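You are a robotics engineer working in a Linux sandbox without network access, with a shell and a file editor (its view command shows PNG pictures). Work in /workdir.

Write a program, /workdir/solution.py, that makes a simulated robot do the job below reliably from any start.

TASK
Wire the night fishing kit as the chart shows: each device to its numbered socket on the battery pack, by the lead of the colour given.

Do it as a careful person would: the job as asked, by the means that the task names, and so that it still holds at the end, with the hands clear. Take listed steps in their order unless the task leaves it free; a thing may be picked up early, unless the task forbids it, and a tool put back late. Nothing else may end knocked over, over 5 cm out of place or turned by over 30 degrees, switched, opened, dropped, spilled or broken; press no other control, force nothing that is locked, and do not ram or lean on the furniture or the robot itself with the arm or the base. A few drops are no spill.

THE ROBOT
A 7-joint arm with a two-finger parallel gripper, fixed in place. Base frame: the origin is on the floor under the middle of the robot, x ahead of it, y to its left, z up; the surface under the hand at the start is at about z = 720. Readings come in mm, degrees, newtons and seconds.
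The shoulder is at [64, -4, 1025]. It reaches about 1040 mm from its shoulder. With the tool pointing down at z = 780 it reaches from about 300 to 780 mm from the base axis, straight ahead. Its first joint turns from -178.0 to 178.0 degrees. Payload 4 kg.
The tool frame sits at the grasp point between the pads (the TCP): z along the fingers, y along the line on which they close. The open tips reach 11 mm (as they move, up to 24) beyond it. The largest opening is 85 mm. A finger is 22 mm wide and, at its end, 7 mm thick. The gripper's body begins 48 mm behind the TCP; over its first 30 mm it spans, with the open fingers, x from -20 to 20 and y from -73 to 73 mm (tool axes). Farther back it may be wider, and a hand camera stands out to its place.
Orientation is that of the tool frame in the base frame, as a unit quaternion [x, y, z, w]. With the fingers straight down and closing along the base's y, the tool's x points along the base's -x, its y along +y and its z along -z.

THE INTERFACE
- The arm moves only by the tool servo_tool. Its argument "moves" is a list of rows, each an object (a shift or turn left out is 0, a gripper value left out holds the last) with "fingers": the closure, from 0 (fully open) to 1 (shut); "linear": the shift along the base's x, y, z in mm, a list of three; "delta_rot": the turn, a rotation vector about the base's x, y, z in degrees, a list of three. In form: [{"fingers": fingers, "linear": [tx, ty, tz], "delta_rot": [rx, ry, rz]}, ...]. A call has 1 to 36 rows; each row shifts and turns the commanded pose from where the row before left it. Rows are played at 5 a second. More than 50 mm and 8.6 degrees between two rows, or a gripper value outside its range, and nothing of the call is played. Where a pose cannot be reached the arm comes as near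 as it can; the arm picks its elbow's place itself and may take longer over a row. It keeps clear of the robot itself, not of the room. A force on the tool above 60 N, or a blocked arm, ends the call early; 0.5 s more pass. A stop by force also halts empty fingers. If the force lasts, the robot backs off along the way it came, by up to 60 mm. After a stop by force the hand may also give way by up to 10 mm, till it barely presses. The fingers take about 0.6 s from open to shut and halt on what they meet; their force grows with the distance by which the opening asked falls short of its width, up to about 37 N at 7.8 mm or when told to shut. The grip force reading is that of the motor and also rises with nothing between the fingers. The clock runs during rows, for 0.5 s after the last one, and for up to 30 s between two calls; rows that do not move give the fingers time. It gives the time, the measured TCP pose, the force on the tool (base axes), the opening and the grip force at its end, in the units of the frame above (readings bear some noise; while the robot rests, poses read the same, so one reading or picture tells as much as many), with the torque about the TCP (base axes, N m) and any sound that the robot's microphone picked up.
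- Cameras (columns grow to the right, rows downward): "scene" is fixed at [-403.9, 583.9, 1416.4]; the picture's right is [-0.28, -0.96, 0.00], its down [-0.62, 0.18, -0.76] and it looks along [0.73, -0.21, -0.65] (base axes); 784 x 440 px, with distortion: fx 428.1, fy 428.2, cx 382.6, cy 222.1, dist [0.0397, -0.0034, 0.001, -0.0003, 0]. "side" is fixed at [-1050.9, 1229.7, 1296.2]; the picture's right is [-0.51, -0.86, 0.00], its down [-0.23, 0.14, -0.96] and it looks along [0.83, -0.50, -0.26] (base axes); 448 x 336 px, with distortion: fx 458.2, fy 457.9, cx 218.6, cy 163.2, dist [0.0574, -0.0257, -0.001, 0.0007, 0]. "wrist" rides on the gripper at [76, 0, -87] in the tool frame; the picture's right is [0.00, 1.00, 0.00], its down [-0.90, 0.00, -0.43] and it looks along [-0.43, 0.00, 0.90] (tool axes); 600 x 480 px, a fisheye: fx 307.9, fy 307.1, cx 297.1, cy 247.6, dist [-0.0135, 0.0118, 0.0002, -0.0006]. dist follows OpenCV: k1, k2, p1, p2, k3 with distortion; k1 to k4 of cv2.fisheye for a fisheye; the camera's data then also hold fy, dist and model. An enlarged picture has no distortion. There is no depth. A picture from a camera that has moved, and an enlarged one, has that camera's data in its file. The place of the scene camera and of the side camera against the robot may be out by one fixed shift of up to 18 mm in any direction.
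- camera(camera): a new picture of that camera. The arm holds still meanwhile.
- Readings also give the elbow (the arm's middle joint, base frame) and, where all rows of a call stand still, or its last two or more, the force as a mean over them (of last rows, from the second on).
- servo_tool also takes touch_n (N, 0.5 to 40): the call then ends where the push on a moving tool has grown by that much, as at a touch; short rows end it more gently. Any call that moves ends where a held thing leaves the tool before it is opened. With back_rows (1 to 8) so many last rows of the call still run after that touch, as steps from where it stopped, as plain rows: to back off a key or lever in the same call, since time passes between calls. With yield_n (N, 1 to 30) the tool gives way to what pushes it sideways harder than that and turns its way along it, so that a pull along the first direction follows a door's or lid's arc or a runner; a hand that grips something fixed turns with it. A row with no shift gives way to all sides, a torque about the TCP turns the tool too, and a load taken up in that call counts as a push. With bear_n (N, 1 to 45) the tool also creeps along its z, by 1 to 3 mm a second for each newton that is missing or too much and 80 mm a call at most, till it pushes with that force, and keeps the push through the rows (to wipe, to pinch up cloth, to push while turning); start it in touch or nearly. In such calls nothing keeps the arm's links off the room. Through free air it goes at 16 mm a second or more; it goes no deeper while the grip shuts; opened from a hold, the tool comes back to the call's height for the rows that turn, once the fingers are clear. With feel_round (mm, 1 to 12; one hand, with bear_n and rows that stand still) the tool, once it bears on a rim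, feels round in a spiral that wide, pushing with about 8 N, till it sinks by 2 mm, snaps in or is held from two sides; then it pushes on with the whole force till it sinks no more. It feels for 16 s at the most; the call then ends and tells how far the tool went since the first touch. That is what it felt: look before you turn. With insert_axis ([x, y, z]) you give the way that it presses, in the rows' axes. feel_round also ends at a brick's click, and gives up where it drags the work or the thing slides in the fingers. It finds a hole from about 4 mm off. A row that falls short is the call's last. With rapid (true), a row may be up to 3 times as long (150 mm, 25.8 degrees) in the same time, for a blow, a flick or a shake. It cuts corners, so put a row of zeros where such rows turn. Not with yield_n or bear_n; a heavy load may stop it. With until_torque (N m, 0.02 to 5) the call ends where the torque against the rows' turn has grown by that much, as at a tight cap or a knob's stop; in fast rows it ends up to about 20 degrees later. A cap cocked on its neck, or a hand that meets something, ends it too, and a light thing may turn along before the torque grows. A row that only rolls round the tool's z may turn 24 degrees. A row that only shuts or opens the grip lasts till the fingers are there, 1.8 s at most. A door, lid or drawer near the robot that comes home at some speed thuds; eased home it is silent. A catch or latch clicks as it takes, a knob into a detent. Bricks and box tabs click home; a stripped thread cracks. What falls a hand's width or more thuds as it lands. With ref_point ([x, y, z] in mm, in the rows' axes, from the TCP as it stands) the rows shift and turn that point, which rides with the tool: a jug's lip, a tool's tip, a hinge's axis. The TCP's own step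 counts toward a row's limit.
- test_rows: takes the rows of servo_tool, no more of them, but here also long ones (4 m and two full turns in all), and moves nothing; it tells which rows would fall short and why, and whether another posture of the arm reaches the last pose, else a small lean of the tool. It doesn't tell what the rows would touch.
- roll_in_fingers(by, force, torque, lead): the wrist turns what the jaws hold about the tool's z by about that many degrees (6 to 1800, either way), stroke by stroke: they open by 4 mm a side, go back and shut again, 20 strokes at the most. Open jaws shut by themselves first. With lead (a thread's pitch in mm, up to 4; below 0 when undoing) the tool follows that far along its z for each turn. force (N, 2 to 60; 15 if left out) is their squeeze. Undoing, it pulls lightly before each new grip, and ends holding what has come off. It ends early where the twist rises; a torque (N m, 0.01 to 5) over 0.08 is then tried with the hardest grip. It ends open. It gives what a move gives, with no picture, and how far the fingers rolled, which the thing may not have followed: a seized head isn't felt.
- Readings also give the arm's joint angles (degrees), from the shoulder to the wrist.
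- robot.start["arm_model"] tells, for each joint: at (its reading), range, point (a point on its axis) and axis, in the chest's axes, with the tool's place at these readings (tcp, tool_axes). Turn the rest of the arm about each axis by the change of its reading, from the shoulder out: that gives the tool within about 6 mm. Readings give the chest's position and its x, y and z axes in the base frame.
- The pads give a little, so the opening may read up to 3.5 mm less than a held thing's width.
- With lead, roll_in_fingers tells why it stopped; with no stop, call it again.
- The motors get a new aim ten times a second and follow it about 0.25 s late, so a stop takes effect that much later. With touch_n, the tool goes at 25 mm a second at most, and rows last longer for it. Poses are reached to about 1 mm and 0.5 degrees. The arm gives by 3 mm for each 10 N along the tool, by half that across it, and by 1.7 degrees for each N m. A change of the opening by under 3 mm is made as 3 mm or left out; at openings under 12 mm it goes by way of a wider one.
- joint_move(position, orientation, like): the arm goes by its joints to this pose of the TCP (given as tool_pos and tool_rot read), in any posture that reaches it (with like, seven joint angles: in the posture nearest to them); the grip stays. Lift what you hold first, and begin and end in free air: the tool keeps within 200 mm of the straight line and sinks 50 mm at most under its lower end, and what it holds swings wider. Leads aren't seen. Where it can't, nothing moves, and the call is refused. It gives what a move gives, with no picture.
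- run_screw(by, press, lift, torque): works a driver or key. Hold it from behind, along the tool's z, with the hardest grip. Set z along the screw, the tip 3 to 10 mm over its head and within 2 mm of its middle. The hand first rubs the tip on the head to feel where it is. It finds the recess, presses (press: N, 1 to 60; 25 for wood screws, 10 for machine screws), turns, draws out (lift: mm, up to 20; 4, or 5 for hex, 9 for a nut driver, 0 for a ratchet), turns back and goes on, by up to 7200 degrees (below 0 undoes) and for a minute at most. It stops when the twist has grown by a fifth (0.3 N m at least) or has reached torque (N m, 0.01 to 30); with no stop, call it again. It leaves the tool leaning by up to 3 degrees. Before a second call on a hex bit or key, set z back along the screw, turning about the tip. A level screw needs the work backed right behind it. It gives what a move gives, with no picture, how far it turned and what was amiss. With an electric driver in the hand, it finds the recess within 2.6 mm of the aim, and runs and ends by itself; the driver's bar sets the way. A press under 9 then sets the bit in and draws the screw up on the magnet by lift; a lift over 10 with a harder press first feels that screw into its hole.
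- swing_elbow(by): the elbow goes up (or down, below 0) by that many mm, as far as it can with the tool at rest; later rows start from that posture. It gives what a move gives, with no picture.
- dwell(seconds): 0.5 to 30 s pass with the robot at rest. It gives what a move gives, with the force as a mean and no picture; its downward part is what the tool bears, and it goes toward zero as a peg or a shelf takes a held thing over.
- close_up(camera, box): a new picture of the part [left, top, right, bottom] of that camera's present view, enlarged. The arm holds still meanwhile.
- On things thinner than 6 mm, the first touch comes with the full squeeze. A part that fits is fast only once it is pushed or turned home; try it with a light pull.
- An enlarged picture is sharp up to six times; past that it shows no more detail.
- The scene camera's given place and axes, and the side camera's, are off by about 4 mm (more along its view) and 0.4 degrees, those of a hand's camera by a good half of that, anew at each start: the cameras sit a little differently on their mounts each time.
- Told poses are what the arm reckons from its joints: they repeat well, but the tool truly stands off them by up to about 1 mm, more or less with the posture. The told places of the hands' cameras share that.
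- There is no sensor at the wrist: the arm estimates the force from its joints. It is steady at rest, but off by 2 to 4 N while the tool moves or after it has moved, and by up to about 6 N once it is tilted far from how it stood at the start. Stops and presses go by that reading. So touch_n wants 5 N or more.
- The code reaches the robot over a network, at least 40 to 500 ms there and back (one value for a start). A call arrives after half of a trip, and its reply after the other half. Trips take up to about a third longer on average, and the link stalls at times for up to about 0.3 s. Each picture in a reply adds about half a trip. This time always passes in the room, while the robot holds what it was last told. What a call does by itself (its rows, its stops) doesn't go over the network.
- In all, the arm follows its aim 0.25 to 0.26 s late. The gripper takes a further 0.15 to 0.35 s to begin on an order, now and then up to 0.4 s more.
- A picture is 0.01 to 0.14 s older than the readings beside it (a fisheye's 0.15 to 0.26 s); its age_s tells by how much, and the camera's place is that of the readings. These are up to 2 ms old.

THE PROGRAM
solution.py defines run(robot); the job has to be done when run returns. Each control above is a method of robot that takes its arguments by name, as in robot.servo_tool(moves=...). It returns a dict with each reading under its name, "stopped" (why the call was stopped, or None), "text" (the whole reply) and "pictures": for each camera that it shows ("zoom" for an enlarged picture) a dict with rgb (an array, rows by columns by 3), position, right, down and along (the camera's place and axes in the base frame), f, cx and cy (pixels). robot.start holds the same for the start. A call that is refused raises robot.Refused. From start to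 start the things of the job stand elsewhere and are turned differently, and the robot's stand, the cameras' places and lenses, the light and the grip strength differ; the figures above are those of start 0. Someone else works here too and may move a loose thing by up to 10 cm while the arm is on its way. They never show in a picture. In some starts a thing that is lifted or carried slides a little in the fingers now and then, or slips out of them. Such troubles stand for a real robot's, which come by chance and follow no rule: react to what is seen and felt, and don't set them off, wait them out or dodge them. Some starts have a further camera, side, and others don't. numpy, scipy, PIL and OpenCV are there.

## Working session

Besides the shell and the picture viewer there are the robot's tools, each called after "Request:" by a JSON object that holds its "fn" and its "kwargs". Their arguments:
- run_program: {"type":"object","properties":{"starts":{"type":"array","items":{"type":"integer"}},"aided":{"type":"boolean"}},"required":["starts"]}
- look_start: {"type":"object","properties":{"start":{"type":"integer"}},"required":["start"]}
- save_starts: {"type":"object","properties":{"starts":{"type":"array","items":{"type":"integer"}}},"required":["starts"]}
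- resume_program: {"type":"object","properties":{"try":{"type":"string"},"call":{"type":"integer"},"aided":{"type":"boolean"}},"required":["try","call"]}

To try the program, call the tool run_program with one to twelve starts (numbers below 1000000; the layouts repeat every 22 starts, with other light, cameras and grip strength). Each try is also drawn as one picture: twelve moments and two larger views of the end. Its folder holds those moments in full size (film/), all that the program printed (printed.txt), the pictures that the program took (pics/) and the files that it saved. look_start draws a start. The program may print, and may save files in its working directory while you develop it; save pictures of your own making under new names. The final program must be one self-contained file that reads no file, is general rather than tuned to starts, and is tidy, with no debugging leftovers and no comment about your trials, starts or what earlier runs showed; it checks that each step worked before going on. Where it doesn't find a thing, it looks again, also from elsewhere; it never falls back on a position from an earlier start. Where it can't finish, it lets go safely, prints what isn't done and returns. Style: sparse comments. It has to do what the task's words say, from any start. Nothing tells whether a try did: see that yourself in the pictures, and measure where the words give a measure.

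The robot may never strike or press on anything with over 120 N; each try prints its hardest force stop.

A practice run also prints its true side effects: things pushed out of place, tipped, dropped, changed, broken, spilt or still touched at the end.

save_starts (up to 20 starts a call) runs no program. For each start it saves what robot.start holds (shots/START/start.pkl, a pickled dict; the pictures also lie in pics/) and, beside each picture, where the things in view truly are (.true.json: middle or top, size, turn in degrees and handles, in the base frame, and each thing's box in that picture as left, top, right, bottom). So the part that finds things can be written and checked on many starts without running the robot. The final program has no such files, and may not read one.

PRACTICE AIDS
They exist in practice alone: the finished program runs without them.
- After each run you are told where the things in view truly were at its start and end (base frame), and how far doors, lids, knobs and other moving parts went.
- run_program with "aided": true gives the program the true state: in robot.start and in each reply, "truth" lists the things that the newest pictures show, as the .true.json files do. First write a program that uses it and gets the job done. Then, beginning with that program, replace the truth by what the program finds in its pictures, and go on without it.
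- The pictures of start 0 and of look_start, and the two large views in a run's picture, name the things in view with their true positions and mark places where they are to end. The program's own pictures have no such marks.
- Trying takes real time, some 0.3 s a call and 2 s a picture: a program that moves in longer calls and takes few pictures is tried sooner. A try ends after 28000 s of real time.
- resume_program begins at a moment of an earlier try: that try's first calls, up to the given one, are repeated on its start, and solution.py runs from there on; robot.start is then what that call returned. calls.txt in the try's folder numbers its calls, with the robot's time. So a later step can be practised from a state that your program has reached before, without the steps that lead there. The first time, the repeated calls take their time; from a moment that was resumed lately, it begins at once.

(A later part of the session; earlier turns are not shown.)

```bash
cd /workdir; cat dev/p2_plugs.py
```

```text
from p1_vision import *


@dataclass
class Plug:
    """The middle of a plug's body; the rotation's x points to its tip and its z is up. Run is its cable's course."""
    colour: str
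    centre: np.ndarray
    rotation: Rotation
    quality: float = 0.0
    run: np.ndarray = None

    @property
    def axis(self):
        return self.rotation.as_matrix()[:, 0]

    @property
    def yaw(self):
        return yaw_of(self.axis)

    @property
    def pitch(self):
        return np.degrees(np.arcsin(self.axis[2]))

    def points(self, local):
        return self.centre + np.asarray(local, float) @ self.rotation.as_matrix().T

    def local(self, points):
        return (np.asarray(points) - self.centre) @ self.rotation.as_matrix()

    def nudged(self, step):
        return Plug(self.colour, self.points(step[:3]), self.rotation * Rotation.from_rotvec(step[3:], degrees=True))


def level_plug(colour, centre, yaw):
    return Plug(colour, np.array(centre, float), Rotation.from_euler("z", yaw, degrees=True))


def square_to(direction):
    return unit(np.stack([direction[..., 1], -direction[..., 0]], -1))


def outline(plug, view, ends_only=False):
    """The plug's rim in a view: points in its own frame, outward normals, pixels from there to the rim, scale."""
    scale = view.pixels_per_mm(plug.centre)
    corners = np.array(list(itertools.product((-1, 1), repeat=3))) * (
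        np.array([HALF_BODY, HALF_WIDTH, HALF_WIDTH]) - ROUNDING)
    pixels = view.project(plug.points(corners)).astype(np.float32)
    ring = cv2.convexHull(pixels, returnPoints=False)[:, 0]
    outward = square_to(pixels[np.roll(ring, -1)] - pixels[ring])
    root, end = view.project(plug.points([[-HALF_BODY, 0, 0], [-HALF_BODY - RELIEF, 0, 0]]))
    back, side = unit(end - root), square_to(end - root)
    body = []
    for i, j, normal, following in zip(ring, np.roll(ring, -1), outward, np.roll(outward, -1, 0)):
        count = int(np.linalg.norm(pixels[j] - pixels[i]) / scale)
        body += [(corners[i] + (k + 0.5) / count * (corners[j] - corners[i]), normal) for k in range(count)]
        count = int(4 * np.linalg.norm(following - normal))
        body += [(corners[j], unit(normal + (k + 0.5) / count * (following - normal))) for k in range(count)]
    local, normals = (np.array(column) for column in zip(*body))
    spots = (view.project(plug.points(local)) - root) / scale + ROUNDING * normals
    relief = np.interp(spots @ back, [0, np.linalg.norm(end - root) / scale], RELIEF_RADII)
    shown = (abs(spots @ side) > relief + 0.9) | (spots @ back < -3)
    if ends_only:
        shown &= abs(normals @ back) > 0.4
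    rim = [(point, normal, ROUNDING) for point, normal in zip(local[shown], normals[shown])]
    for t, sign in itertools.product(np.linspace(0.15, 0.9, 7), (-1, 1)):
        radius = np.interp(t, [0, 1], RELIEF_RADII)
        spot = root + t * (end - root) + sign * side * radius * scale
        if cv2.pointPolygonTest(pixels[ring], tuple(spot), True) < -(ROUNDING + 1) * scale:
            rim.append(([-HALF_BODY - t * RELIEF, 0, 0], sign * side, radius))
    local, normals, radii = (np.array(column) for column in zip(*rim))
    return local, normals, radii * scale, scale


def find_edges(view, image, pixels, normals, scale, reach):
    """How far out along each normal the image falls off, in mm, and how clearly."""
    steps = np.arange(-reach - 1, reach + 1.01, 0.2)
    profile = view.pick(image, pixels[:, None] + scale * steps[:, None] * normals[:, None])
    mean = cv2.blur(profile, (5, 1))
    fall, steps = mean[:, :-6] - mean[:, 6:], steps[3:-3]
    best = (fall * np.exp(-0.5 * (steps / reach) ** 2))[:, 1:-1].argmax(1) + 1
    before, at, after = (fall[np.arange(len(fall)), best + k] for k in (-1, 0, 1))
    return steps[best] + 0.2 * vertex(before, at, after), ramp(at, 0.15, 0.6) * view.inside(pixels)


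def solve(slopes, misses, weights, prior, drift, tolerance):
    """A robust least-squares step; prior is the spread expected about a start that lies drift behind."""
    step = np.zeros(len(prior))
    stiffness = np.diag(1.0 / np.square(prior))
    for bound in np.array([4, 2, 1, 1]) * tolerance:
        trust = weights / (1 + ((misses - slopes @ step) / bound) ** 2) ** 2
        step = np.linalg.solve(slopes.T @ (trust[:, None] * slopes) + stiffness,
                               slopes.T @ (trust * misses) - stiffness @ drift)
    return step


def fit_plug(plug, views, spread, reaches=(5, 3, 2, 1.5, 1), ends=None):
    """Draws the plug's outline onto its colour's edges; spread is in mm and degrees, in its own axes.

    With ends, a function that makes one score of two, only the plug's two ends count.
    """
    drift = np.zeros(6)
    for reach in reaches:
        slopes, misses, weights = [], [], []
        for view in views:
            local, normals, radii, scale = outline(plug, view, bool(ends))
            pixels = view.project(plug.points(local))
            miss, weight = find_edges(view, view.map(plug.colour), pixels + normals * radii[:, None],
                                      normals, scale, reach)
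            moved = [view.project(plug.nudged(step).points(local)) - pixels for step in np.eye(6)]
            slopes.append(np.einsum("kpi,pi->pk", moved, normals) / scale)
            misses.append(miss)
            weights.append(weight)
        step = solve(np.vstack(slopes), np.hstack(misses), np.hstack(weights), spread, drift, 0.4 * reach)
        plug, drift = plug.nudged(step), drift + step
    plug.quality = min(match(plug, view, ends) for view in views)
    return plug


def match(plug, view, ends):
    """The share of the outline that has the plug's colour inside and none outside."""
    local, normals, radii, scale = outline(plug, view, bool(ends))
    rim = view.project(plug.points(local)) + normals * radii[:, None]
    margin = max(0.9 * scale, 1.4) * normals
    inner, outer = view.pick(view.map(plug.colour), np.array([rim - margin, rim + margin]))
    agrees, front = ramp(inner - outer, 0.2, 0.6), local[:, 0] > 0
    return float(ends([agrees[front].mean(), agrees[~front].mean()]) if ends else agrees.mean())


class Plan:
    """The bench from above in the board's frame, 1 mm a pixel, each spot from the view most over it."""

    def __init__(self, views, board, us, ns):
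        self.board, self.corner = board, np.array([us[0], ns[0]])
        self.eyes = [view.position for view in views]
        self.points = grid(board.world(0, 0, LYING), board.u, board.n, np.arange(*us), np.arange(*ns))
        pixels = [view.project(self.points) for view in views]
        away = [np.linalg.norm(self.points - v.position, axis=-1) + 1e4 * ~v.inside(p) for v, p in zip(views, pixels)]
        nearest = np.argmin(away, 0)
        self.maps = {kind: np.choose(nearest, [v.pick(v.map(kind), p) for v, p in zip(views, pixels)])
                     for kind in COLOURS + ("bench",)}
        bare = cv2.morphologyEx((self.maps["bench"] > 0.5).astype(np.uint8), cv2.MORPH_OPEN, np.ones((5, 5)))
        self.bench = cv2.morphologyEx(bare, cv2.MORPH_CLOSE, cv2.getStructuringElement(cv2.MORPH_ELLIPSE, (39, 39)))

    def at(self, image, points):
        pixels = (self.board.local(points)[..., :2] - self.corner).astype(np.float32)
        return cv2.remap(image, pixels.reshape(-1, pixels.shape[-2], 2), None, cv2.INTER_LINEAR).reshape(pixels.shape[:-1])

    def foreign(self, colour):
        return np.max([self.maps[c] for c in COLOURS if c != colour], 0)

    def follow(self, plug):
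        """The run of a plug's cable from its tail, as far as it can be made out."""
        own = cv2.GaussianBlur(self.maps[plug.colour], (0, 0), 1.0)
        cover = cv2.dilate(self.foreign(plug.colour), np.ones((7, 7)))
        reach, turns = np.arange(2.0, 24.0), np.arange(-36, 37, 3)
        weights = np.exp(-reach / 9) / np.exp(-reach / 9).sum()
        tail = plug.points([-HALF_BODY - RELIEF + 2, 0, 0])
        eye = min(self.eyes, key=lambda eye: np.linalg.norm(eye - tail))
        run, yaw = [eye + (tail - eye) * (LYING - eye[2]) / (tail[2] - eye[2])], plug.yaw + 180
        while len(run) * PACE < CABLE - 30:
            rays = run[-1] + np.array([np.outer(reach, heading(yaw + turn)) for turn in turns])
            score = self.at(own, rays) @ weights - 0.002 * abs(turns)
            if score.max() > 0.12:
                yaw += turns[score.argmax()]
            elif self.at(cover, run[-1][None]) < 0.3:
                break
            run.append(run[-1] + PACE * heading(yaw))
        return np.array(run)

    def covered(self, plug, other):
        """Whether the other lead lies over the nearer part of a plug's cable."""
        return self.at(self.maps[other] - self.maps[plug.colour], plug.run[:int(200 / PACE)]).max() > 0.2


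def find_plugs(plan, views, colour):
    """The plugs of one colour that lie on the bench, the clearest first."""
    x, y = np.meshgrid(*[np.arange(-22.0, 23.0)] * 2)
    angles, scores = np.arange(0, 180, 15), []
    for angle in np.radians(angles):
        along, across = abs(x * np.cos(angle) + y * np.sin(angle)), abs(y * np.cos(angle) - x * np.sin(angle))
        body = (along < 13) & (across > 2.4) & (across < 5.6)
        beside = (along < 16) & (across > 10.5) & (across < 13.5)
        scores.append(cv2.filter2D(plan.maps[colour], -1, (body / body.sum() - beside / beside.sum()).astype(np.float32)))
    fits = []
    for row, col in peaks(np.max(scores, 0) * plan.bench, 0.5, 14, most=6):
        centre = plan.points[row, col]
        yaw = plan.board.yaw - 90 + angles[np.argmax([score[row, col] for score in scores])]
        view = min(views, key=lambda v: np.linalg.norm(v.position - centre))
        ways = [fit_plug(level_plug(colour, centre, yaw + turn), [view], [6, 6, 0.3, 1, 1, 20]) for turn in (0, 180)]
        fits.append(max(ways, key=lambda way: way.quality + tail_cue(way, view)))
    plugs = []
    for plug in sorted(fits, key=lambda fit: -fit.quality):
        u, n, _ = plan.board.local(plug.centre)
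        on_board = abs(u) < BOARD_LENGTH / 2 and n > -BOARD_LIP
        if plug.quality > 0.5 and not on_board and not any(np.all(abs(other.local(plug.centre)[:2]) < [26, 10]) for other in plugs):
            plug.run = plan.follow(plug)
            plugs.append(plug)
    return [plug for plug in plugs if len(plug.run) * PACE > 24]


def tail_cue(plug, view):
    """From -1 to 1: how much more of its colour lies behind the plug than ahead of it."""
    line = grid(plug.centre, plug.rotation.apply([0, 1, 0]), plug.axis, np.arange(-3, 4), np.arange(-36, 37))
    colour = view.sample(view.map(plug.colour), line).max(1)
    return colour[:18].mean() - colour[-18:].mean()


def camera_shift(view, position, rotation):
    """How far the hand's camera sits off its told place, in tool axes, from the outline of the open rubber pads."""
    points, normals = [], []
    for (start, end), sign in itertools.product(PAD_EDGES, (-1, 1)):
        a, b = position + rotation.apply(np.array([start, end]) * [1, sign, 1])
        for t in np.linspace(0, 1, 12):
            points.append(a + t * (b - a))
            normals.append(-sign * square_to(view.project(b) - view.project(a)))
    points, normals = np.array(points), np.array(normals)
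    scale = view.pixels_per_mm(points.mean(0))
    rubber = ramp(view.grey / np.exp(view.tint[1][2]), 0.65, 0.2).astype(np.float32)
    shift = np.zeros(3)
    for reach in (8, 6, 4, 2, 1, 1):
        pixels = view.project(points - rotation.apply(shift))
        miss, weight = find_edges(view, rubber, pixels, normals, scale, reach)
        moved = [view.project(points - rotation.apply(shift + step)) - pixels for step in np.eye(3)]
        slopes = np.einsum("kpi,pi->pk", moved, normals) / scale
        shift += solve(slopes, miss, weight, [5, 5, 5], shift, 0.4 * reach)
    log("pads", np.round(miss.reshape(6, 12).mean(1) * 10, 1))  # DEV
    return shift, np.mean(weight * (abs(miss) < 0.6))
```

```bash
cd /workdir; cat dev/p3_arm.py
```

```text
from p2_plugs import *


def tool_frame(yaw, tilt):
    """Fingers down and leaning towards yaw by tilt, with the camera behind them."""
    ahead, t = heading(yaw), np.radians(tilt)
    z = ahead * np.sin(t) - UP * np.cos(t)
    x = -ahead * np.cos(t) - UP * np.sin(t)
    return Rotation.from_matrix(np.column_stack([x, np.cross(z, x), z]))


def still(count):
    return [{"linear": [0.0, 0.0, 0.0]}] * count


class Arm:
    def __init__(self, robot):
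        self.robot = robot
        self.facing = 0.0
        self.note(robot.start)
        self.lens, self.lens_turn = View(robot.start["pictures"]["wrist"]), self.rotation
        self.mount = self.local(self.lens.position)
        model = robot.start["arm_model"]
        shoulder, elbow, wrist = np.array(model["point"])[[1, 3, 5]]
        upper, fore = np.linalg.norm(elbow - shoulder), np.linalg.norm(wrist - elbow)
        self.upright = upper * np.sin(np.radians(LEAST_LEAN)), upper * np.cos(np.radians(LEAST_LEAN)), fore
        self.span = np.sqrt(upper ** 2 + fore ** 2 + 2 * upper * fore * np.cos(np.radians(ELBOW_RANGE)))
        self.shoulder = robot.start["chest position"] + shoulder @ np.array(robot.start["chest axes"])
        self.hand = np.linalg.norm(wrist - model["tcp"])

    def note(self, reply):
        self.position = np.array(reply["tool_pos"], float)
        self.rotation = Rotation.from_quat(reply["tool_rot"])
        self.width = reply["width"]
        self.flipped = reply["joint angles"][5] < 0
        self.reply = reply  # DEV
        print(reply["t"], self.position.round(), round(self.yaw), round(self.tilt), reply["joint angles"], reply["elbow"], reply["ft_force"], file=open("joints.txt", "a"))  # DEV
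        return reply

    def local(self, points):
        return self.rotation.inv().apply(points - self.position)

    def world(self, points):
        return self.position + self.rotation.apply(points)

    def unwound(self, yaw):
        """That yaw, counted within the one turn that the wrist can make."""
        return self.facing + WRIST_MIDDLE + wrap(yaw - self.facing - WRIST_MIDDLE)

    @property
    def yaw(self):
        return self.unwound(yaw_of(self.rotation.apply([0, 1, 0])) - 90)

    @property
    def tilt(self):
        z = self.rotation.apply([0, 0, 1])
        return np.degrees(np.arctan2(z @ heading(self.yaw), -z[2]))

    def in_reach(self, position, frame):
        """The nearest place at that height where the arm can hold the tool so, its upper arm leaning forwards."""
        wrist = position - frame.apply([0, 0, self.hand]) - self.shoulder
        level = wrist * [1, 1, 0]
        nearest, farthest = np.sqrt(np.maximum(self.span ** 2 - wrist[2] ** 2, 0))
        out, up, fore = self.upright
        nearest = max(nearest, out + np.sqrt(max(fore ** 2 - (wrist[2] - up) ** 2, 0)))
        return position + unit(level) * np.clip(np.linalg.norm(level), nearest, farthest) - level

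    def rows(self, position, yaw, tilt, step):
        start_yaw, start_tilt, yaw = self.yaw, self.tilt, self.unwound(yaw)
        count = int(max(np.linalg.norm(position - self.position) / step,
                        np.hypot(yaw - start_yaw, tilt - start_tilt) / 6.0)) + 1
        rows, place, frame = [], self.position, self.rotation
        for t in np.arange(1, count + 1) / count:
            next_frame = tool_frame(start_yaw + t * (yaw - start_yaw), start_tilt + t * (tilt - start_tilt))
            shift = self.in_reach(self.position + t * (position - self.position), next_frame) - place
            shift *= min(1.0, 48.0 / (np.linalg.norm(shift) + 1e-9))
            rows.append({"linear": shift.tolist(), "delta_rot": (next_frame * frame.inv()).as_rotvec(degrees=True).tolist()})
            place, frame = place + shift, next_frame
        return rows

    def move(self, position, yaw=None, tilt=None, step=35.0, touch=None, within=8.0):
        """Goes in a straight line, as far as the reach allows. Tells whether it got there unhindered."""
        yaw, tilt = self.yaw if yaw is None else yaw, self.tilt if tilt is None else tilt
        position = self.in_reach(position, tool_frame(yaw, tilt))
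        guard = {"touch_n": touch} if touch else {}
        for _ in range(3):
            rows = self.rows(position, yaw, tilt, step) + still(2)
            for first in range(0, len(rows), 36):
                reply = self.note(self.robot.servo_tool(moves=rows[first:first + 36], **guard))
                if reply["stopped"]:
                    log("  STOPPED", reply["stopped"], "short by", position - self.position, "force", reply["ft_force"])  # DEV
                    return False
            off = np.linalg.norm(position - self.position)
            turned = np.degrees((self.rotation * tool_frame(yaw, tilt).inv()).magnitude())
            if off < within and turned < 0.5 + within / 2:
                return True
        log("  FELL SHORT", position - self.position, turned, reply["joint angles"], [l for l in reply["text"].split("\n") if "short" in l])  # DEV
        return off < within + 1.5 and turned < 2 + within / 2

    def go(self, position, yaw=None, tilt=None, **how):
        if not self.move(position, yaw, tilt, **how):
            raise Trouble("the hand did not get to its place")

    def open(self, width):
        if abs(self.width - width) > 1.0 or width == 0:
            self.note(self.robot.servo_tool(moves=[{"fingers": 1.0 - width / FULL_OPENING}] + still(3)))

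    def shut(self):
        self.open(0)

    def view(self, picture):
        return View({**picture, "position": self.world(self.mount)})

    def look(self):
        return self.view(self.robot.camera(camera="wrist")["pictures"]["wrist"])

    def zoom(self, points):
        """An enlarged picture from the hand that takes in these points."""
        lens = self.lens
        pixels = lens.project(lens.position + self.lens_turn.apply(self.local(points) - self.mount))
        size = np.array(lens.rgb.shape[1::-1])
        half = np.clip(np.ptp(pixels, axis=0).max() / 2, 50, size.min() / 2)
        middle = np.clip((pixels.min(0) + pixels.max(0)) / 2, half, size - half)
        box = [int(v) for v in np.hstack([middle - half, middle + half])]
        return self.view(self.robot.close_up(camera="wrist", box=box)["pictures"]["zoom"])

    def zoom_at(self, point, radius):
        return self.zoom(point + radius * np.vstack([np.eye(3), -np.eye(3)]))
```

```bash
cd /workdir; sed -n 1,340p dev/p4_job.py
```

```text
from p3_arm import *


@dataclass
class Grip:
    """A way to take hold; direct if the plug can go from it straight into a socket."""
    position: np.ndarray
    yaw: float
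    tilt: float
    width: float
    cost: float
    direct: bool = False


def hand_points(width):
    """Points round the fingers, the gripper's body and the camera, in tool axes."""
    slices = [(24, -11, 11, width / 2 + 7), (5, -11, 11, width / 2 + 14), (-20, -14, 14, width / 2 + 30),
              (-40, -20, 20, 56), (-64, -20, 20, 66), (-70, -25, 100, 45), (-130, -45, 100, 45)]
    return np.array([(x, y, z) for z, back, front, half in slices
                     for x in (back, front) for y in np.linspace(-half, half, 7)])


def grip_position(point, floor, frame):
    """Where the TCP stands with that point between the pads and the fingertips just down to floor."""
    x, _, z = frame.as_matrix().T
    lowest = FINGERTIP * z[2] - PAD_HALF * abs(x[2])
    return point + z * (floor - lowest - point[2]) / z[2]


def footprint(centre, yaw, along, across):
    """Points on both sides of a line through centre, 1 mm apart."""
    across = np.arange(*across)
    return grid(centre, heading(yaw), heading(yaw + 90), np.arange(*along), np.hstack([-across, across]))


def seat(colour, socket, board):
    return level_plug(colour, socket - HALF_BODY * board.n, board.yaw)


class Job:
    def __init__(self, robot):
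        self.robot, self.arm = robot, Arm(robot)
        self.board, self.plan, self.held = None, None, None
        self.sockets, self.seated, self.loose = {}, {}, []
        self.setbacks, self.failures, self.pulls = (dict.fromkeys(COLOURS, 0) for _ in range(3))

    def find_kit(self):
        arm, yaws = self.arm, np.arange(-100, 101, 1.5)
        score, board = find_board([View(self.robot.start["pictures"]["scene"])], yaws, 4.0)
        views = []
        for bearing in (20, 70, -30):
            if score > 0.3:
                break
            self.swing(heading(bearing) * 420 + UP * (BENCH + 320), bearing)
            views.append(arm.look())
            score, board = find_board(views, yaws, 4.0)
        if score <= 0.3:
            raise Trouble("the board with the kit was not found")
        self.board, arm.facing = board, board.yaw
        self.swing(board.world(0, -170, BENCH + 280), board.yaw)
        self.calibrate()
        score, board = find_board(self.overview(), board.yaw + np.arange(-4, 4.1, 0.5), 2.0)
        if score > 0.3:
            self.board = board

    def jump(self, position, yaw, tilt, posture):
        try:
            self.arm.note(self.robot.joint_move(position=position.tolist(), like=[yaw_of(position) - 12] + posture,
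                                                orientation=tool_frame(yaw, tilt).as_quat().tolist()))
            log("jump", tilt, self.arm.reply["joint angles"])  # DEV
            return True
        except self.robot.Refused:
            log("jump refused", tilt)  # DEV
            return False

    def swing(self, position, yaw):
        """Takes the posture with the wrist flipped, in which the hand can turn both ways."""
        for radius, aside in itertools.product((560, 620), (0, -25, 25)):
            if self.jump(position, yaw, 0, FLIPPED):
                return
            halfway = heading(yaw + aside) * radius + UP * (BENCH + 330)
            if not self.jump(halfway, yaw + aside, 50, HALF_FLIPPED):
                self.jump(halfway, yaw + aside, 50, UNFLIPPED)
                self.jump(halfway, yaw + aside, 50, HALF_FLIPPED)
        if not self.jump(position, yaw, 0, FLIPPED):
            self.arm.go(position, yaw, 0)

    def calibrate(self):
        arm = self.arm
        arm.open(FULL_OPENING)
        for u in (0, 120, -120):
            arm.go(self.board.world(u, -210, BENCH + 130), self.board.yaw, 0)
            view = arm.zoom(arm.world([[0, 58, 0], [0, -58, 0]]))
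            shift, quality = camera_shift(view, arm.position, arm.rotation)
            log("shift", shift, quality)  # DEV
            if quality > 0.6:
                arm.mount = arm.mount + shift
                return
        raise Trouble("the fingers were not made out in the hand's picture")

    def rise(self):
        if self.arm.position[2] < ABOVE_KIT - 15:
            self.arm.go(np.array([*self.arm.position[:2], ABOVE_KIT]))

    def overview(self, offset=0.0):
        arm, board = self.arm, self.board
        self.rise()
        arm.open(FULL_OPENING)
        if not arm.flipped:
            self.swing(board.world(0, -170, BENCH + 280), board.yaw)
        side = 1 if board.local(arm.position)[0] > 0 else -1
        views = []
        for u in (230, 0, -230):
            place = board.world(side * u + offset, -85, ABOVE_KIT)
            if not arm.move(place, board.yaw, -8, step=45):
                self.swing(board.world(0, -170, BENCH + 280), board.yaw)
                arm.go(place, board.yaw, -8)
            views.append(arm.look())
        return views

    def read_wiring(self):
        arm = self.arm
        for offset, height in ((0, 0), (30, 15), (-30, -10)):
            try:
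                views = []
                side = 1 if self.board.local(arm.position)[0] > 0 else -1
                for u in side * np.array([240, 120, 0, -120, -240]) + offset:
                    arm.go(self.board.world(u, -60, BENCH + 148 + height), self.board.yaw, 25)
                    views.append(arm.zoom(np.array([self.board.world(u + du, 0, BENCH + 60) for du in (-125, 125)])))
                board, sockets = locate_sockets(views, self.board)
                log("sockets", board.local(sockets).T.round(1).tolist() if sockets else None)  # DEV
                if len(sockets) != 8:
                    raise Trouble(f"{len(sockets)} sockets were found instead of 8")
                self.board = board = Board(np.mean([sockets[0], sockets[-1]], 0) * [1, 1, 0], board.yaw)
                arm.go(board.world(offset, -60, BENCH + 325 + 2 * height), board.yaw, 48)
                chart = read_chart(arm.zoom(np.array([board.world(u, 280, BENCH + 170) for u in (-260, 260)])), board)
                self.sockets = wiring(chart, sockets, views, board)
                log("board", board.origin, board.yaw, {c: [round(board.local(s)[0]) for s in v] for c, v in self.sockets.items()})  # DEV
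                return
            except Trouble as trouble:
                log("READ", trouble)  # DEV
                last = trouble
        raise last

    def survey(self, offset):
        """Notes which sockets have their plugs and where the other plugs lie."""
        views = self.overview(offset)
        self.plan = Plan(views, self.board, (-620, 560), (-400, 0))
        self.loose = []
        for colour, sockets in self.sockets.items():
            self.seated[colour] = [self.in_socket(colour, socket, views) for socket in sockets]
            self.loose += find_plugs(self.plan, views, colour)[:self.seated[colour].count(False)]
        log("SURVEY t", self.arm.reply["t"], {c[0]: "".join("X" if s else "-" for s in v) for c, v in self.seated.items()}, [f"{p.colour[0]}({self.board.local(p.centre)[0]:.0f},{self.board.local(p.centre)[1]:.0f},{wrap(p.yaw - self.board.yaw):.0f},q{p.quality:.2f})" for p in self.loose])  # DEV

    def in_socket(self, colour, socket, views):
        view = min(views, key=lambda v: abs((v.position - socket) @ self.board.u))
        return self.gap(colour, socket, view) is not None

    def gap(self, colour, socket, view):
        """How far the plug in that socket stands out, or None if none is seen there."""
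        home = seat(colour, socket, self.board)
        plug = max((fit_plug(home.nudged([-out, 0, 0, 0, 0, 0]), [view], [4, 2, 0.2, 2, 0.5, 3], reaches=(4, 2, 1.5, 1))
                    for out in (0, 6)), key=lambda fit: fit.quality)
        along, aside, _ = home.local(plug.centre)
        if view.dist is None: log("  seated", home.local(plug.centre), "q", plug.quality); dev_hold(self, view, home, plug)  # DEV
        return -along if plug.quality > 0.4 and abs(aside) < 5 and -BARREL - 1 < along < 5 else None

    def open_sockets(self):
        return [(colour, socket) for colour, sockets in self.sockets.items()
                for socket, seated in zip(sockets, self.seated.get(colour, [False, False])) if not seated]

    def anchors(self, colour):
        return [s for s, seated in zip(self.sockets[colour], self.seated[colour]) if seated]

    def hand_fits(self, position, yaw, tilt, width):
        """Whether the arm reaches that pose with the hand clear of the kit and of the plugs in it."""
        frame = tool_frame(yaw, tilt)
        if abs(self.arm.unwound(yaw) - self.arm.facing - WRIST_MIDDLE) > 165:
            return False
        if any(np.linalg.norm(self.arm.in_reach(p, frame) - p) > 0.1 for p in (position, position + HOVER * UP)):
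            return False
        u, n, z = self.board.local(position + frame.apply(hand_points(width))).T
        hit = (abs(u) < BOARD_LENGTH / 2 + 15) & (n > np.where(z < BOARD_TOP + 4, -BOARD_LIP - 5, -5))
        for socket in (s for colour in self.sockets for s in self.anchors(colour)):
            hit |= (abs(u - self.board.local(socket)[0]) < 17) & (n > -45) & (z < socket[2] + 12)
        return not np.any(hit & (z < ABOVE_KIT - 35))

    def hanging(self, plan, colour):
        """Where the other leads hang in the air from their sockets."""
        found = np.zeros_like(plan.bench, np.float32)
        for other in (c for c in COLOURS if c != colour):
            anchors = self.anchors(other)
            for socket in anchors:
                near = np.linalg.norm(plan.points - socket, axis=-1) < HANGING * len(anchors) ** 2
                found = np.maximum(found, plan.maps[other] * near)
        return found

    def behind_bow(self, ends, points):
        """Whether these points lie between the board and the bow of a lead that joins the two sockets."""
        (first, _, _), (second, _, _) = self.board.local(ends)
        u, n, _ = np.moveaxis(self.board.local(points), -1, 0)
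        stub = 2 * HALF_BODY + RELIEF
        return np.hypot((2 * u - first - second) / (abs(first - second) + 30), np.minimum(n + stub, 0) / (BOW - stub)) < 1

    def bows(self):
        return {colour: sockets for colour, sockets in self.sockets.items() if all(self.seated[colour])}

    def fenced_in(self, points):
        return sum((self.behind_bow(ends, points) for ends in self.bows().values()), np.zeros(np.shape(points)[:-1])) > 0

    def plan_grip(self, plug, plan):
        """The best grip on a lying plug, or None where something is in the fingers' way."""
        foreign, hanging = plan.foreign(plug.colour), self.hanging(plan, plug.colour)
        others = [p for p in self.loose if p.colour != plug.colour or np.linalg.norm(p.centre - plug.centre) > 12]
        raised = plug.centre[2] - LYING
        options = []
        for along, width in itertools.product((-3, 0, -6, -9, -12), (25, 21, 18)):
            point = plug.points([along, 0, 0])
            if plan.at(foreign, footprint(point, plug.yaw, (-12, 13), (0.5, 5))).sum() > 8:
                continue
            if plan.at(hanging, footprint(point, plug.yaw, (-22, 15), (0.5, width / 2 + 5))).sum() > 8:
                continue
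            room = footprint(point, plug.yaw, (-12, 13), (7.5, width / 2 + 8.5))
            if plan.at(plan.bench, room).min() == 0 or any(
                    np.all(abs(p.local(room)[..., :2] + [3, 0]) < [HALF_BODY + 5, HALF_WIDTH + 0.5], -1).any() for p in others):
                continue
            own = plan.at(plan.maps[plug.colour], room) * (abs(plug.local(room)[..., 1]) > 12)
            crowded = (plan.at(foreign, room) + own).sum() > 4
            floor = BENCH + max(raised + 1.2, 5.0 * crowded)
            cost = 2 * abs(along + 3) + 2 * (25 - width) + 40 * (floor > BENCH + raised + 2.5)
            options.append((cost, point, floor, width))
        grips = []
        for (cost, point, floor, width), (turn, lean, extra) in itertools.product(options, LEANS):
            tilt = lean + plug.pitch * np.cos(np.radians(turn))
            position = grip_position(point, floor, tool_frame(plug.yaw + turn, tilt))
            grips.append(Grip(position, plug.yaw + turn, tilt, width, cost + extra, turn == 0 and lean > 5))
        grips.sort(key=lambda grip: grip.cost)
        return next((g for g in grips if self.hand_fits(g.position, g.yaw, g.tilt, g.width)), None)

    def socket_for(self, plug):
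        """The socket that a loose plug is to go in, and whether it would pass its lead's other end on the way."""
        u = self.board.u
        sockets = sorted((s for c, s in self.open_sockets() if c == plug.colour), key=lambda s: s @ u)
        if len(sockets) == 1:
            return sockets[0], False
        twin = next((p.centre for p in self.loose if p.colour == plug.colour and p is not plug), plug.run[-1])
        side = np.sign((plug.centre - twin) @ u)
        socket = sockets[int(side > 0)]
        return socket, side * (socket - twin) @ u < 20

    def cut_off(self, plug, ends):
        """Whether the bow of a lead between these ends parts the plug from its socket."""
        return self.behind_bow(ends, plug.centre) and not self.behind_bow(ends, self.socket_for(plug)[0])

    def trapped(self, plug):
        """Whether the plug could only get to its socket by winding its cable round another lead."""
        return any(self.cut_off(plug, ends) and self.plan.covered(plug, colour)
                   for colour, ends in self.bows().items())

    def next_move(self):
        """The easiest thing to do next: a lead, its plug if that is seen, and a socket unless it must be freed first.

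        Passing a lead's other end twists the cable into a loop, and leaving a bow over a plug traps it.
        """
        moves = []
        for colour in self.sockets:
            plugs = [p for p in self.loose if p.colour == colour]
            patient, handicap = self.pulls[colour] < MOST_PULLS, 150 * self.setbacks[colour]
            if len(plugs) < self.seated[colour].count(False):
                moves.append((handicap + 2200, colour, None, None))
            for plug in plugs:
                grip = self.plan_grip(plug, self.plan)
                socket, passing = self.socket_for(plug)
                cost = handicap + np.linalg.norm(socket - plug.centre) + passing * (3000 if patient else 1000)
                if grip is None or self.failures[colour] >= 3 or (patient and self.trapped(plug)):
                    moves.append((cost + 2000, colour, plug, None))
                    continue
                cost += 3 * grip.cost + 150 * sum(self.plan.covered(plug, other) for other in COLOURS)
                if self.anchors(colour):
                    ends = self.sockets[colour]
                    cost += sum(300 * self.behind_bow(ends, p.centre) + 700 * self.cut_off(p, ends)
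                                for p in self.loose if p is not plug)
                moves.append((cost, colour, plug, socket))
        return min(moves, key=lambda move: move[0])[1:]

    def inspect(self, plug):
        """Looks at a plug from straight above, then from where the hand will come down. Gives it and its grip."""
        arm, board = self.arm, self.board
        above = plug.centre * [1, 1, 0] + 63 * board.n + ABOVE_KIT * UP
        arm.go(above, board.yaw, -8, step=45)
        top = arm.zoom_at(plug.centre, 55)
        plug = fit_plug(plug, [top], [5, 5, 0.3, 1, 1, 10])
        if plug.quality < 0.5:
            raise Trouble("the plug is no longer where it was")
        u, n, _ = board.local(plug.centre).round()
        plan = Plan([top], board, (u - 55, u + 55), (n - 55, n + 55))
        grip = self.plan_grip(plug, plan)
        if grip is None:
            raise HemmedIn("the plug is hemmed in")
        arm.open(grip.width + 8)
        sideways = heading(grip.yaw + 90)
        aside = grip.position + (HOVER + 30) * UP - 55 * sideways * np.copysign(1, sideways @ board.n)
        arm.go(np.array([*aside[:2], ABOVE_KIT]), grip.yaw, grip.tilt)
        arm.go(aside, grip.yaw, grip.tilt)
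        pair = [arm.zoom_at(plug.centre, 35)]
        arm.go(grip.position + HOVER * UP, grip.yaw, grip.tilt, step=20)
        pair.append(arm.zoom_at(plug.centre, 35))
        sight = (top.position - plug.centre) / (top.position - plug.centre)[2]
        fits = [fit_plug(Plug(plug.colour, plug.centre + lift * sight, plug.rotation), pair, [5, 5, 6, 3, 8, 10])
                for lift in (0, 7, 14, 22)]
        plug = max(fits, key=lambda fit: fit.quality)
        log("  seen", board.local(plug.centre), "yaw", wrap(plug.yaw - board.yaw), "pitch", plug.pitch, "q", plug.quality)  # DEV
        dev_hold(self, pair[1], plug, plug)  # DEV
        if plug.centre[2] < LYING + 3.3 and -8 < plug.pitch < 3:
            flat = level_plug(plug.colour, [*plug.centre[:2], LYING], plug.yaw)
            plug = fit_plug(flat, pair[1:], [3, 3, 0.1, 0.5, 0.5, 3])
        final = self.plan_grip(plug, plan)
        if plug.quality < 0.45 or final is None or abs(wrap(final.yaw - grip.yaw)) > 30:
            raise Trouble("the plug is not as it looked from above")
        log("  grip", plug.local(final.position), "tilt", final.tilt, "w", final.width, "cost", final.cost, final.direct)  # DEV
        return plug, final

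    def take(self, grip):
        arm = self.arm
        arm.open(grip.width)
        arm.go(grip.position + 16 * UP, grip.yaw, grip.tilt, step=12, touch=10, within=0.9)
        arm.move(grip.position, grip.yaw, grip.tilt, step=4, touch=7, within=1.0)
        log("  down", arm.position - grip.position, arm.reply["ft_force"])  # DEV
        if arm.position[2] > grip.position[2] + 4.5:
            raise Trouble("the fingers met something on the way down")
        arm.shut()

    def pick(self, plug, grip):
        arm = self.arm
        self.take(grip)
        log("  shut", arm.width, arm.reply["gripper_force"], arm.reply["ft_force"])  # DEV
        if not self.holds_plug():
            raise Trouble("the fingers did not close on the plug alone")
        centre = arm.local(plug.centre) * [1, 0, 1]
        axis = unit(arm.rotation.inv().apply(plug.axis) * [1, 0, 1])
```

```bash
cd /workdir; sed -n 341,662p dev/p4_job.py
```

```text
        side = np.array([0, -np.sign(axis[0]), 0])
        self.held = Plug(plug.colour, centre, Rotation.from_matrix(np.column_stack([axis, side, np.cross(axis, side)])))
        self.check_hold([2, 0.3, 0.7, 0.5, 3, 0.5], tolerance=4.0, ends=min)

    def holds_plug(self):
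        return 2 * HALF_WIDTH - 3.5 < self.arm.width < 2 * HALF_WIDTH + 2

    def in_hand(self):
        arm, held = self.arm, self.held
        return Plug(held.colour, arm.world(held.centre), arm.rotation * held.rotation)

    def check_hold(self, spread=(3, 0.3, 3, 0.5, 4, 0.5), tolerance=3.0, ends=np.mean):
        """Measures how the plug sits between the pads now; one picture can only tell a small slide."""
        arm, expected = self.arm, self.in_hand()
        if not self.holds_plug():
            raise Trouble("the plug slipped out of the fingers")
        view = arm.zoom_at(expected.centre, 32)
        plug = fit_plug(expected, [view], spread, ends=ends)
        slide = np.linalg.norm(plug.centre - expected.centre)
        log("  hold", expected.local(plug.centre), "pitch", plug.pitch - expected.pitch, "q", plug.quality)  # DEV
        dev_hold(self, view, expected, plug)  # DEV
        top = grid(plug.points([0, 0, HALF_WIDTH]), plug.axis, plug.rotation.apply([0, 1, 0]), np.arange(-11, 12), np.arange(-5, 6))
        caught = max(view.sample(view.map(c), top).mean() for c in COLOURS if c != plug.colour)
        if caught > 0.01: log("  CAUGHT", caught)  # DEV
        if caught > 0.12:
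            raise Trouble("another lead is caught between the fingers")
        if plug.quality < 0.35 or slide > tolerance or abs(plug.pitch - expected.pitch) > 2.5 * tolerance:
            raise Trouble("the plug has shifted in the fingers")
        self.held = Plug(plug.colour, arm.local(plug.centre), arm.rotation.inv() * plug.rotation)

    def steer(self, centre, yaw, touch=14, **how):
        """Brings the held plug to that place, level and pointing along yaw."""
        axis = self.held.axis
        if axis[0] > 0:
            yaw, axis = yaw + 180, -axis
        tilt = np.degrees(np.arctan2(axis[2], -axis[0]))
        arrived = self.arm.move(centre - tool_frame(yaw, tilt).apply(self.held.centre), yaw, tilt, touch=touch, **how)
        if not self.holds_plug():
            raise Trouble("the plug slipped out of the fingers")
        return arrived

    def carry(self, u, n):
        """Takes the held plug low over the bench, round the outside of the leads that are already in."""
        board, plug = self.board, self.in_hand()
        start_u, start_n, _ = board.local(plug.centre)
        turn, way = wrap(plug.yaw - board.yaw), np.sign(u - start_u)
        passed = [s for c in COLOURS if c != plug.colour for s in self.anchors(c)
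                  if min(u, start_u) < board.local(s)[0] < max(u, start_u)]
        route = [(start_u, start_n, turn)]
        if abs(u - start_u) > (140 if passed else 230) and not self.fenced_in(plug.centre):
            line = -BOW - 20 if self.anchors(plug.colour) else TOW_LINE
            route += [(start_u + 70 * way, line, -30 * way), (u - 60 * way, line, -30 * way)]
        elif abs(turn) > 45 and start_n > -130 and not self.fenced_in(plug.centre):
            route.append((start_u, -130, turn))
        if abs(turn) > 45:
            route.append((u, -110, 0))
        for way_u, way_n, way_turn in route + [(u, n, 0)]:
            if not self.steer(board.world(way_u, way_n, CARRYING), board.yaw + way_turn, step=20):
                raise Trouble("the lead caught on something")
            dev_fault(self, "carry", 0.1)  # DEV

    def push(self, socket, spiral):
        """Enters the held plug, feeling for the mouth if need be, and presses it home. Tells whether it snapped."""
        ahead, heard = self.board.n, []

        def enters(moves, **how):
            heard.append(self.arm.note(self.robot.servo_tool(moves=moves, **how))["text"])
            log("  PUSH", list(how), seat("", socket, self.board).local(self.in_hand().centre), "tilt", self.arm.tilt, self.arm.reply["ft_force"], [l[:50] for l in heard[-1].split("\n") if "went" in l or "heard" in l or "stopped" in l or l.startswith("t:")])  # DEV
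            return (socket - self.in_hand().centre) @ ahead < HALF_BODY + BARREL - 3.5

        forward = [{"linear": (1.5 * ahead).tolist()}] * 16
        if enters(forward, touch_n=8) or enters(still(8), bear_n=10, feel_round=spiral, insert_axis=ahead.tolist()):
            enters(forward, touch_n=PRESS)
        return any("heard" in line and "snap" in line for text in heard for line in text.splitlines())

    def insert(self, socket):
        arm, board = self.arm, self.board
        before = socket - (HALF_BODY + BARREL + 7) * board.n
        self.carry(board.local(socket)[0], -50)
        self.check_hold()
        if not self.steer(np.array([*before[:2], CARRYING]), board.yaw):
            raise Trouble("the way to the socket is blocked")
        for spiral in (4, 7):
            if not self.steer(before, board.yaw, step=8):
                raise Trouble("the way to the socket is blocked")
            dev_fault(self, "socket", 0.22)  # DEV
            self.check_hold()
            self.steer(before + 2 * board.n, board.yaw, step=8, within=0.8)
            if self.push(socket, spiral):
                return
            log("  MISSED")  # DEV
            arm.move(arm.position - (BARREL + 8) * board.n, step=6)
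        raise Trouble("the plug did not go into its socket")

    def release(self, width=25):
        arm = self.arm
        arm.open(width)
        self.held = None
        arm.move(arm.world([0, 0, -45]), step=15)

    def put_down(self):
        """Lays the held plug on a clear part of the bench, or where it is if it has not been lifted."""
        arm, board, plug = self.arm, self.board, self.in_hand()
        if plug.centre[2] > LYING + 25:
            u, n, _ = board.local(plug.centre)
            spot = self.free_spot(plug.colour, plug.centre)
            if self.steer(board.world(u, min(n, -60), CARRYING), plug.yaw, step=15):
                self.steer(np.array([*spot[:2], CARRYING]), board.yaw, step=20)
        floor = grip_position(arm.position, BENCH + 1.2, arm.rotation)[2]
        drop = min(arm.position[2] - floor, self.in_hand().centre[2] - LYING)
        arm.move(arm.position - drop * UP, step=6, touch=7)
        self.release()

    def let_go(self):
        if self.held is not None and self.holds_plug():
            try:
                self.put_down()
                return
            except Trouble:
                pass
        self.release(max(self.arm.width + 8, 25) if self.arm.width < 40 else self.arm.width)

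    def freedom(self, colour):
        """A score for each spot of the bench as a place to leave a part of that lead."""
        plan = self.plan
        taken = (plan.foreign(colour) > 0.5) | (plan.bench == 0) | self.fenced_in(plan.points)
        clearance, depth = (cv2.distanceTransform(mask.astype(np.uint8), cv2.DIST_L2, 3) for mask in (~taken, taken))
        score = np.minimum(clearance, 40) - depth
        u, n, _ = np.moveaxis(self.board.local(plan.points), -1, 0)
        score -= 2 * np.maximum(abs(n + 175) - 60, 0) + np.maximum(abs(u) - 330, 0)
        for socket in self.anchors(colour):
            score -= np.maximum(np.linalg.norm(plan.points - socket, axis=-1) - 0.8 * CABLE, 0)
        return score

    def free_spot(self, colour, near):
        score = self.freedom(colour) - 0.1 * np.linalg.norm(self.plan.points - near, axis=-1)
        return self.plan.points[np.unravel_index(score.argmax(), score.shape)]

    def connect(self, plug, socket):
        log("MOVE", plug.colour, self.board.local(plug.centre), "->", self.board.local(socket))  # DEV
        plug, grip = self.inspect(plug)
        self.pick(plug, grip)
        if grip.direct:
            self.insert(socket)
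            self.release()
            self.pulls[plug.colour] = self.failures[plug.colour] = 0
        else:
            self.steer(np.array([*plug.centre[:2], CARRYING]), plug.yaw, step=20)
            self.put_down()

    def run_from(self, colour, plug):
        """A cable's run from the plug that is to be freed, and how much cable lies before each point of it."""
        if plug and self.pulls[colour] % 3:
            return plug.run, PACE * np.arange(len(plug.run))
        others = [seat(colour, socket, self.board) for socket in self.anchors(colour)]
        others += [p for p in self.loose if p.colour == colour and p is not plug]
        if not others:
            raise Trouble(f"the {colour} lead cannot be followed")
        run = self.plan.follow(others[0])
        return run[::-1], CABLE - PACE * np.arange(len(run))[::-1]

    def cable_grip(self, colour, run, i):
        """A grip on that point of a cable's run, or None where something is in the fingers' way."""
        plan, point = self.plan, run[i] + (BENCH + CABLE_RADIUS - LYING) * UP
        yaw = self.board.yaw + wrap(2 * (yaw_of(run[i + 4] - run[i - 4]) - self.board.yaw - WRIST_MIDDLE)) / 2 + WRIST_MIDDLE
        room, beside = (footprint(point, yaw, (-13, 14), (inner, 19)) for inner in (0.5, 6.5))
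        clutter = plan.at(plan.foreign(colour), room).sum() + plan.at(plan.maps[colour], beside).sum()
        position = grip_position(point, BENCH + 0.6, tool_frame(yaw, 0))
        if clutter < 4 and plan.at(plan.bench, room).min() > 0 and self.hand_fits(position, yaw, 0, 22):
            return Grip(position, yaw, 0, 22, 0)
        return None

    def plan_pull(self, colour, plug):
        """A grip on a lead's cable, where to take it so that the plug trails out into the open, and how high."""
        plan, (run, lengths) = self.plan, self.run_from(colour, plug)
        head = run[0] + unit(run[0] - run[:6][-1]) * (lengths[0] + 30)
        freedom, pulls = self.freedom(colour).astype(np.float32), []
        near_others = cv2.dilate(plan.foreign(colour), cv2.getStructuringElement(cv2.MORPH_ELLIPSE, (25, 25)))
        covered = plan.at(plan.foreign(colour) - plan.maps[colour], run) > 0.2
        shifts = np.array([far * heading(yaw) for far in range(40, 200, 20) for yaw in range(0, 360, 10)])
        for i in range(8, len(run) - 4, 5):
            grip = self.cable_grip(colour, run, i)
            if grip is None or (self.anchors(colour) and lengths[i] > CABLE - HANGING):
                continue
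            ends, frame, rise = run[i] + shifts, tool_frame(grip.yaw, 0), grip.position - run[i]
            allowed = (plan.at(plan.bench, ends + 15 * unit(shifts)) > 0) & (plan.at(near_others, ends) < 0.5)
            allowed &= [np.allclose(self.arm.in_reach(end + rise, frame), end + rise) for end in ends]
            for socket in self.anchors(colour):
                tail = socket - (2 * HALF_BODY + RELIEF) * self.board.n
                allowed &= np.linalg.norm(ends - tail, axis=-1) < CABLE - lengths[i] - 35
            crossing = plan.at(near_others, run[i] + np.linspace(0.1, 1, 20)[:, None, None] * shifts).max(0) > 0.5
            tow = np.minimum(np.linalg.norm(head - ends, axis=-1, keepdims=True), lengths[i] + 40)
            score = plan.at(freedom, ends + unit(head - ends) * tow) + 0.3 * plan.at(freedom, ends) - 25 * crossing
            score -= 0.06 * np.linalg.norm(shifts, axis=-1) + 0.1 * lengths[i] + 100 * covered[i:i + 30].any()
            if allowed.any():
                best = np.flatnonzero(allowed)[score[allowed].argmax()]
                pulls.append((score[best], grip, ends[best] + rise, HOVER if crossing[best] else 10))
        if not pulls:
            raise Trouble(f"the {colour} lead cannot be got hold of")
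        return max(pulls, key=lambda pull: pull[0])[1:]

    def untangle(self, colour, plug):
        """Draws a plug that is hidden, hemmed in or trapped out into the open by its cable."""
        arm = self.arm
        self.pulls[colour] += 1
        grip, end, lift = self.plan_pull(colour, plug)
        log("UNTANGLE", colour, plug and self.board.local(plug.centre), "grip", self.board.local(grip.position), wrap(grip.yaw - self.board.yaw), "->", self.board.local(end), lift)  # DEV
        arm.open(grip.width)
        arm.go(np.array([*grip.position[:2], ABOVE_KIT]), grip.yaw, grip.tilt)
        arm.go(grip.position + HOVER * UP)
        self.take(grip)
        log("  shut", arm.width)  # DEV
        if not 0.8 < arm.width < 2 * CABLE_RADIUS + 2:
            raise Trouble("the fingers missed the cable")
        if arm.move(grip.position + lift * UP, step=8, touch=10):
            arm.move(end + lift * UP, step=15, touch=10)
        arm.move(np.array([*arm.position[:2], end[2] + 4]), step=6, touch=7)
        self.release()

    def confirm(self):
        """Looks closely at every plug and presses home one that stands out. Tells whether all were in."""
        arm, board = self.arm, self.board
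        side = 1 if board.local(arm.position)[0] > 0 else -1
        seats = [(colour, socket) for colour, sockets in self.sockets.items() for socket in sockets]
        for colour, socket in sorted(seats, key=lambda s: -side * s[1] @ board.u):
            arm.go(board.world(board.local(socket)[0], -45, BENCH + 150), board.yaw, 15)
            gap = self.gap(colour, socket, arm.zoom_at(socket - HALF_BODY * board.n, 35))
            if gap is None or gap > 2.5:
                log("LOOSE", colour, gap)  # DEV
                self.press_home(colour, socket, gap or 0.0)
                return False
        return True

    def press_home(self, colour, socket, gap):
        plug = seat(colour, socket - gap * self.board.n, self.board)
        frame = tool_frame(plug.yaw, 10)
        grip = Grip(grip_position(plug.points([-4, 0, 0]), plug.centre[2] - HALF_WIDTH, frame), plug.yaw, 10, 25, 0)
        self.arm.open(grip.width)
        self.arm.go(grip.position + HOVER * UP, grip.yaw, grip.tilt)
        self.pick(plug, grip)
        self.push(socket, 1)
        self.release()

    def advance(self):
        """Looks the bench over and makes one move. Tells whether the wiring is done."""
        self.survey(offset=(0, 35, -35, 70, -70)[sum(self.setbacks.values()) % 5])
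        if not self.open_sockets():
            return self.confirm()
        colour, plug, socket = self.next_move()
        try:
            if socket is None:
                self.failures[colour] = 0
                self.untangle(colour, plug)
                self.setbacks[colour] += 1
            else:
                self.connect(plug, socket)
        except Trouble as trouble:
            self.setbacks[colour] += 1
            self.failures[colour] += (socket is not None) * (3 if isinstance(trouble, HemmedIn) else 1)
            raise
        return False

    def wire(self):
        for _ in range(MOST_MOVES):
            try:
                if self.advance():
                    return
            except (Trouble, self.robot.Refused) as trouble:
                log("TROUBLE", trouble)  # DEV
                self.let_go()
                if sum(self.setbacks.values()) > 20: raise  # DEV
        raise Trouble("too many tries")

    def withdraw(self):
        try:
            if self.held is not None:
                self.let_go()
            self.rise()
        except (Trouble, self.robot.Refused):
            print("The hand could not be raised clear of the kit.")

    def unfinished(self):
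        if not self.sockets:
            return "no lead is plugged in"
        colours = sorted({colour for colour, _ in self.open_sockets()})
        return f"an end of these leads is still loose: {', '.join(colours)}" if colours else "a plug may not be fully home"


FAULTS = 0  # DEV
def dev_fault(job, where, chance, state=[]):  # DEV
    if not state: state += [np.random.default_rng(int(abs(job.robot.start["tool_pos"][0]) * 10 + job.robot.start["pictures"]["wrist"]["rgb"].sum() % 1000)), 0]  # DEV
    rng = state[0]  # DEV
    if not FAULTS or rng.random() > chance or state[1] >= 5: return  # DEV
    state[1] += 1  # DEV
    if rng.random() < 0.7:  # DEV
        log("FAULT drop", where); job.arm.open(30); job.arm.shut()  # DEV
    else:  # DEV
        step = rng.normal(size=6) * [3, 0, 2.5, 0, 7, 0]; log("FAULT slide", where, step); job.held = job.held.nudged(step)  # DEV
def dev_hold(job, view, expected, plug, count=[0]):  # DEV
    import pickle; count[0] += 1  # DEV
    im = view.rgb.astype(np.uint8)[:, :, ::-1].copy()  # DEV
    for p, col in ((expected, (255, 0, 255)), (plug, (0, 255, 255))):  # DEV
        loc, nr, rad, sc = outline(p, view)  # DEV
        for q in view.project(p.points(loc)) + nr * rad[:, None]: cv2.circle(im, tuple((q * 16).astype(int)), 24, col, -1, cv2.LINE_AA, 4)  # DEV
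    cv2.imwrite(f"hold{count[0]:02d}.jpg", im)  # DEV
    log("    pic", count[0])  # DEV
    if "truth" in job.robot.start:  # DEV
        T = [t for t in job.robot.camera(camera="wrist")["truth"] if t["name"] == plug.colour + " plug"]  # DEV
        if T:  # DEV
            t = min(T, key=lambda t: np.linalg.norm(t["centre"] - plug.centre))  # DEV
            log("    truth-fit", plug.local(t["centre"]), "z", t["centre"][2], "tilt", t.get("tilt"), "fitpitch", plug.pitch, "yaw", wrap(2 * (t["yaw"] + 90 - plug.yaw)) / 2)  # DEV
def run(robot):
    job = Job(robot)
    try:
        job.find_kit()
        job.read_wiring()
        job.wire()
        print("All four leads are plugged in as the chart shows.")
    except (Trouble, robot.Refused) as trouble:
        print(f"Not done ({trouble}): {job.unfinished()}.")
    job.withdraw()
    print("t", job.arm.reply["t"], job.setbacks)  # DEV
```

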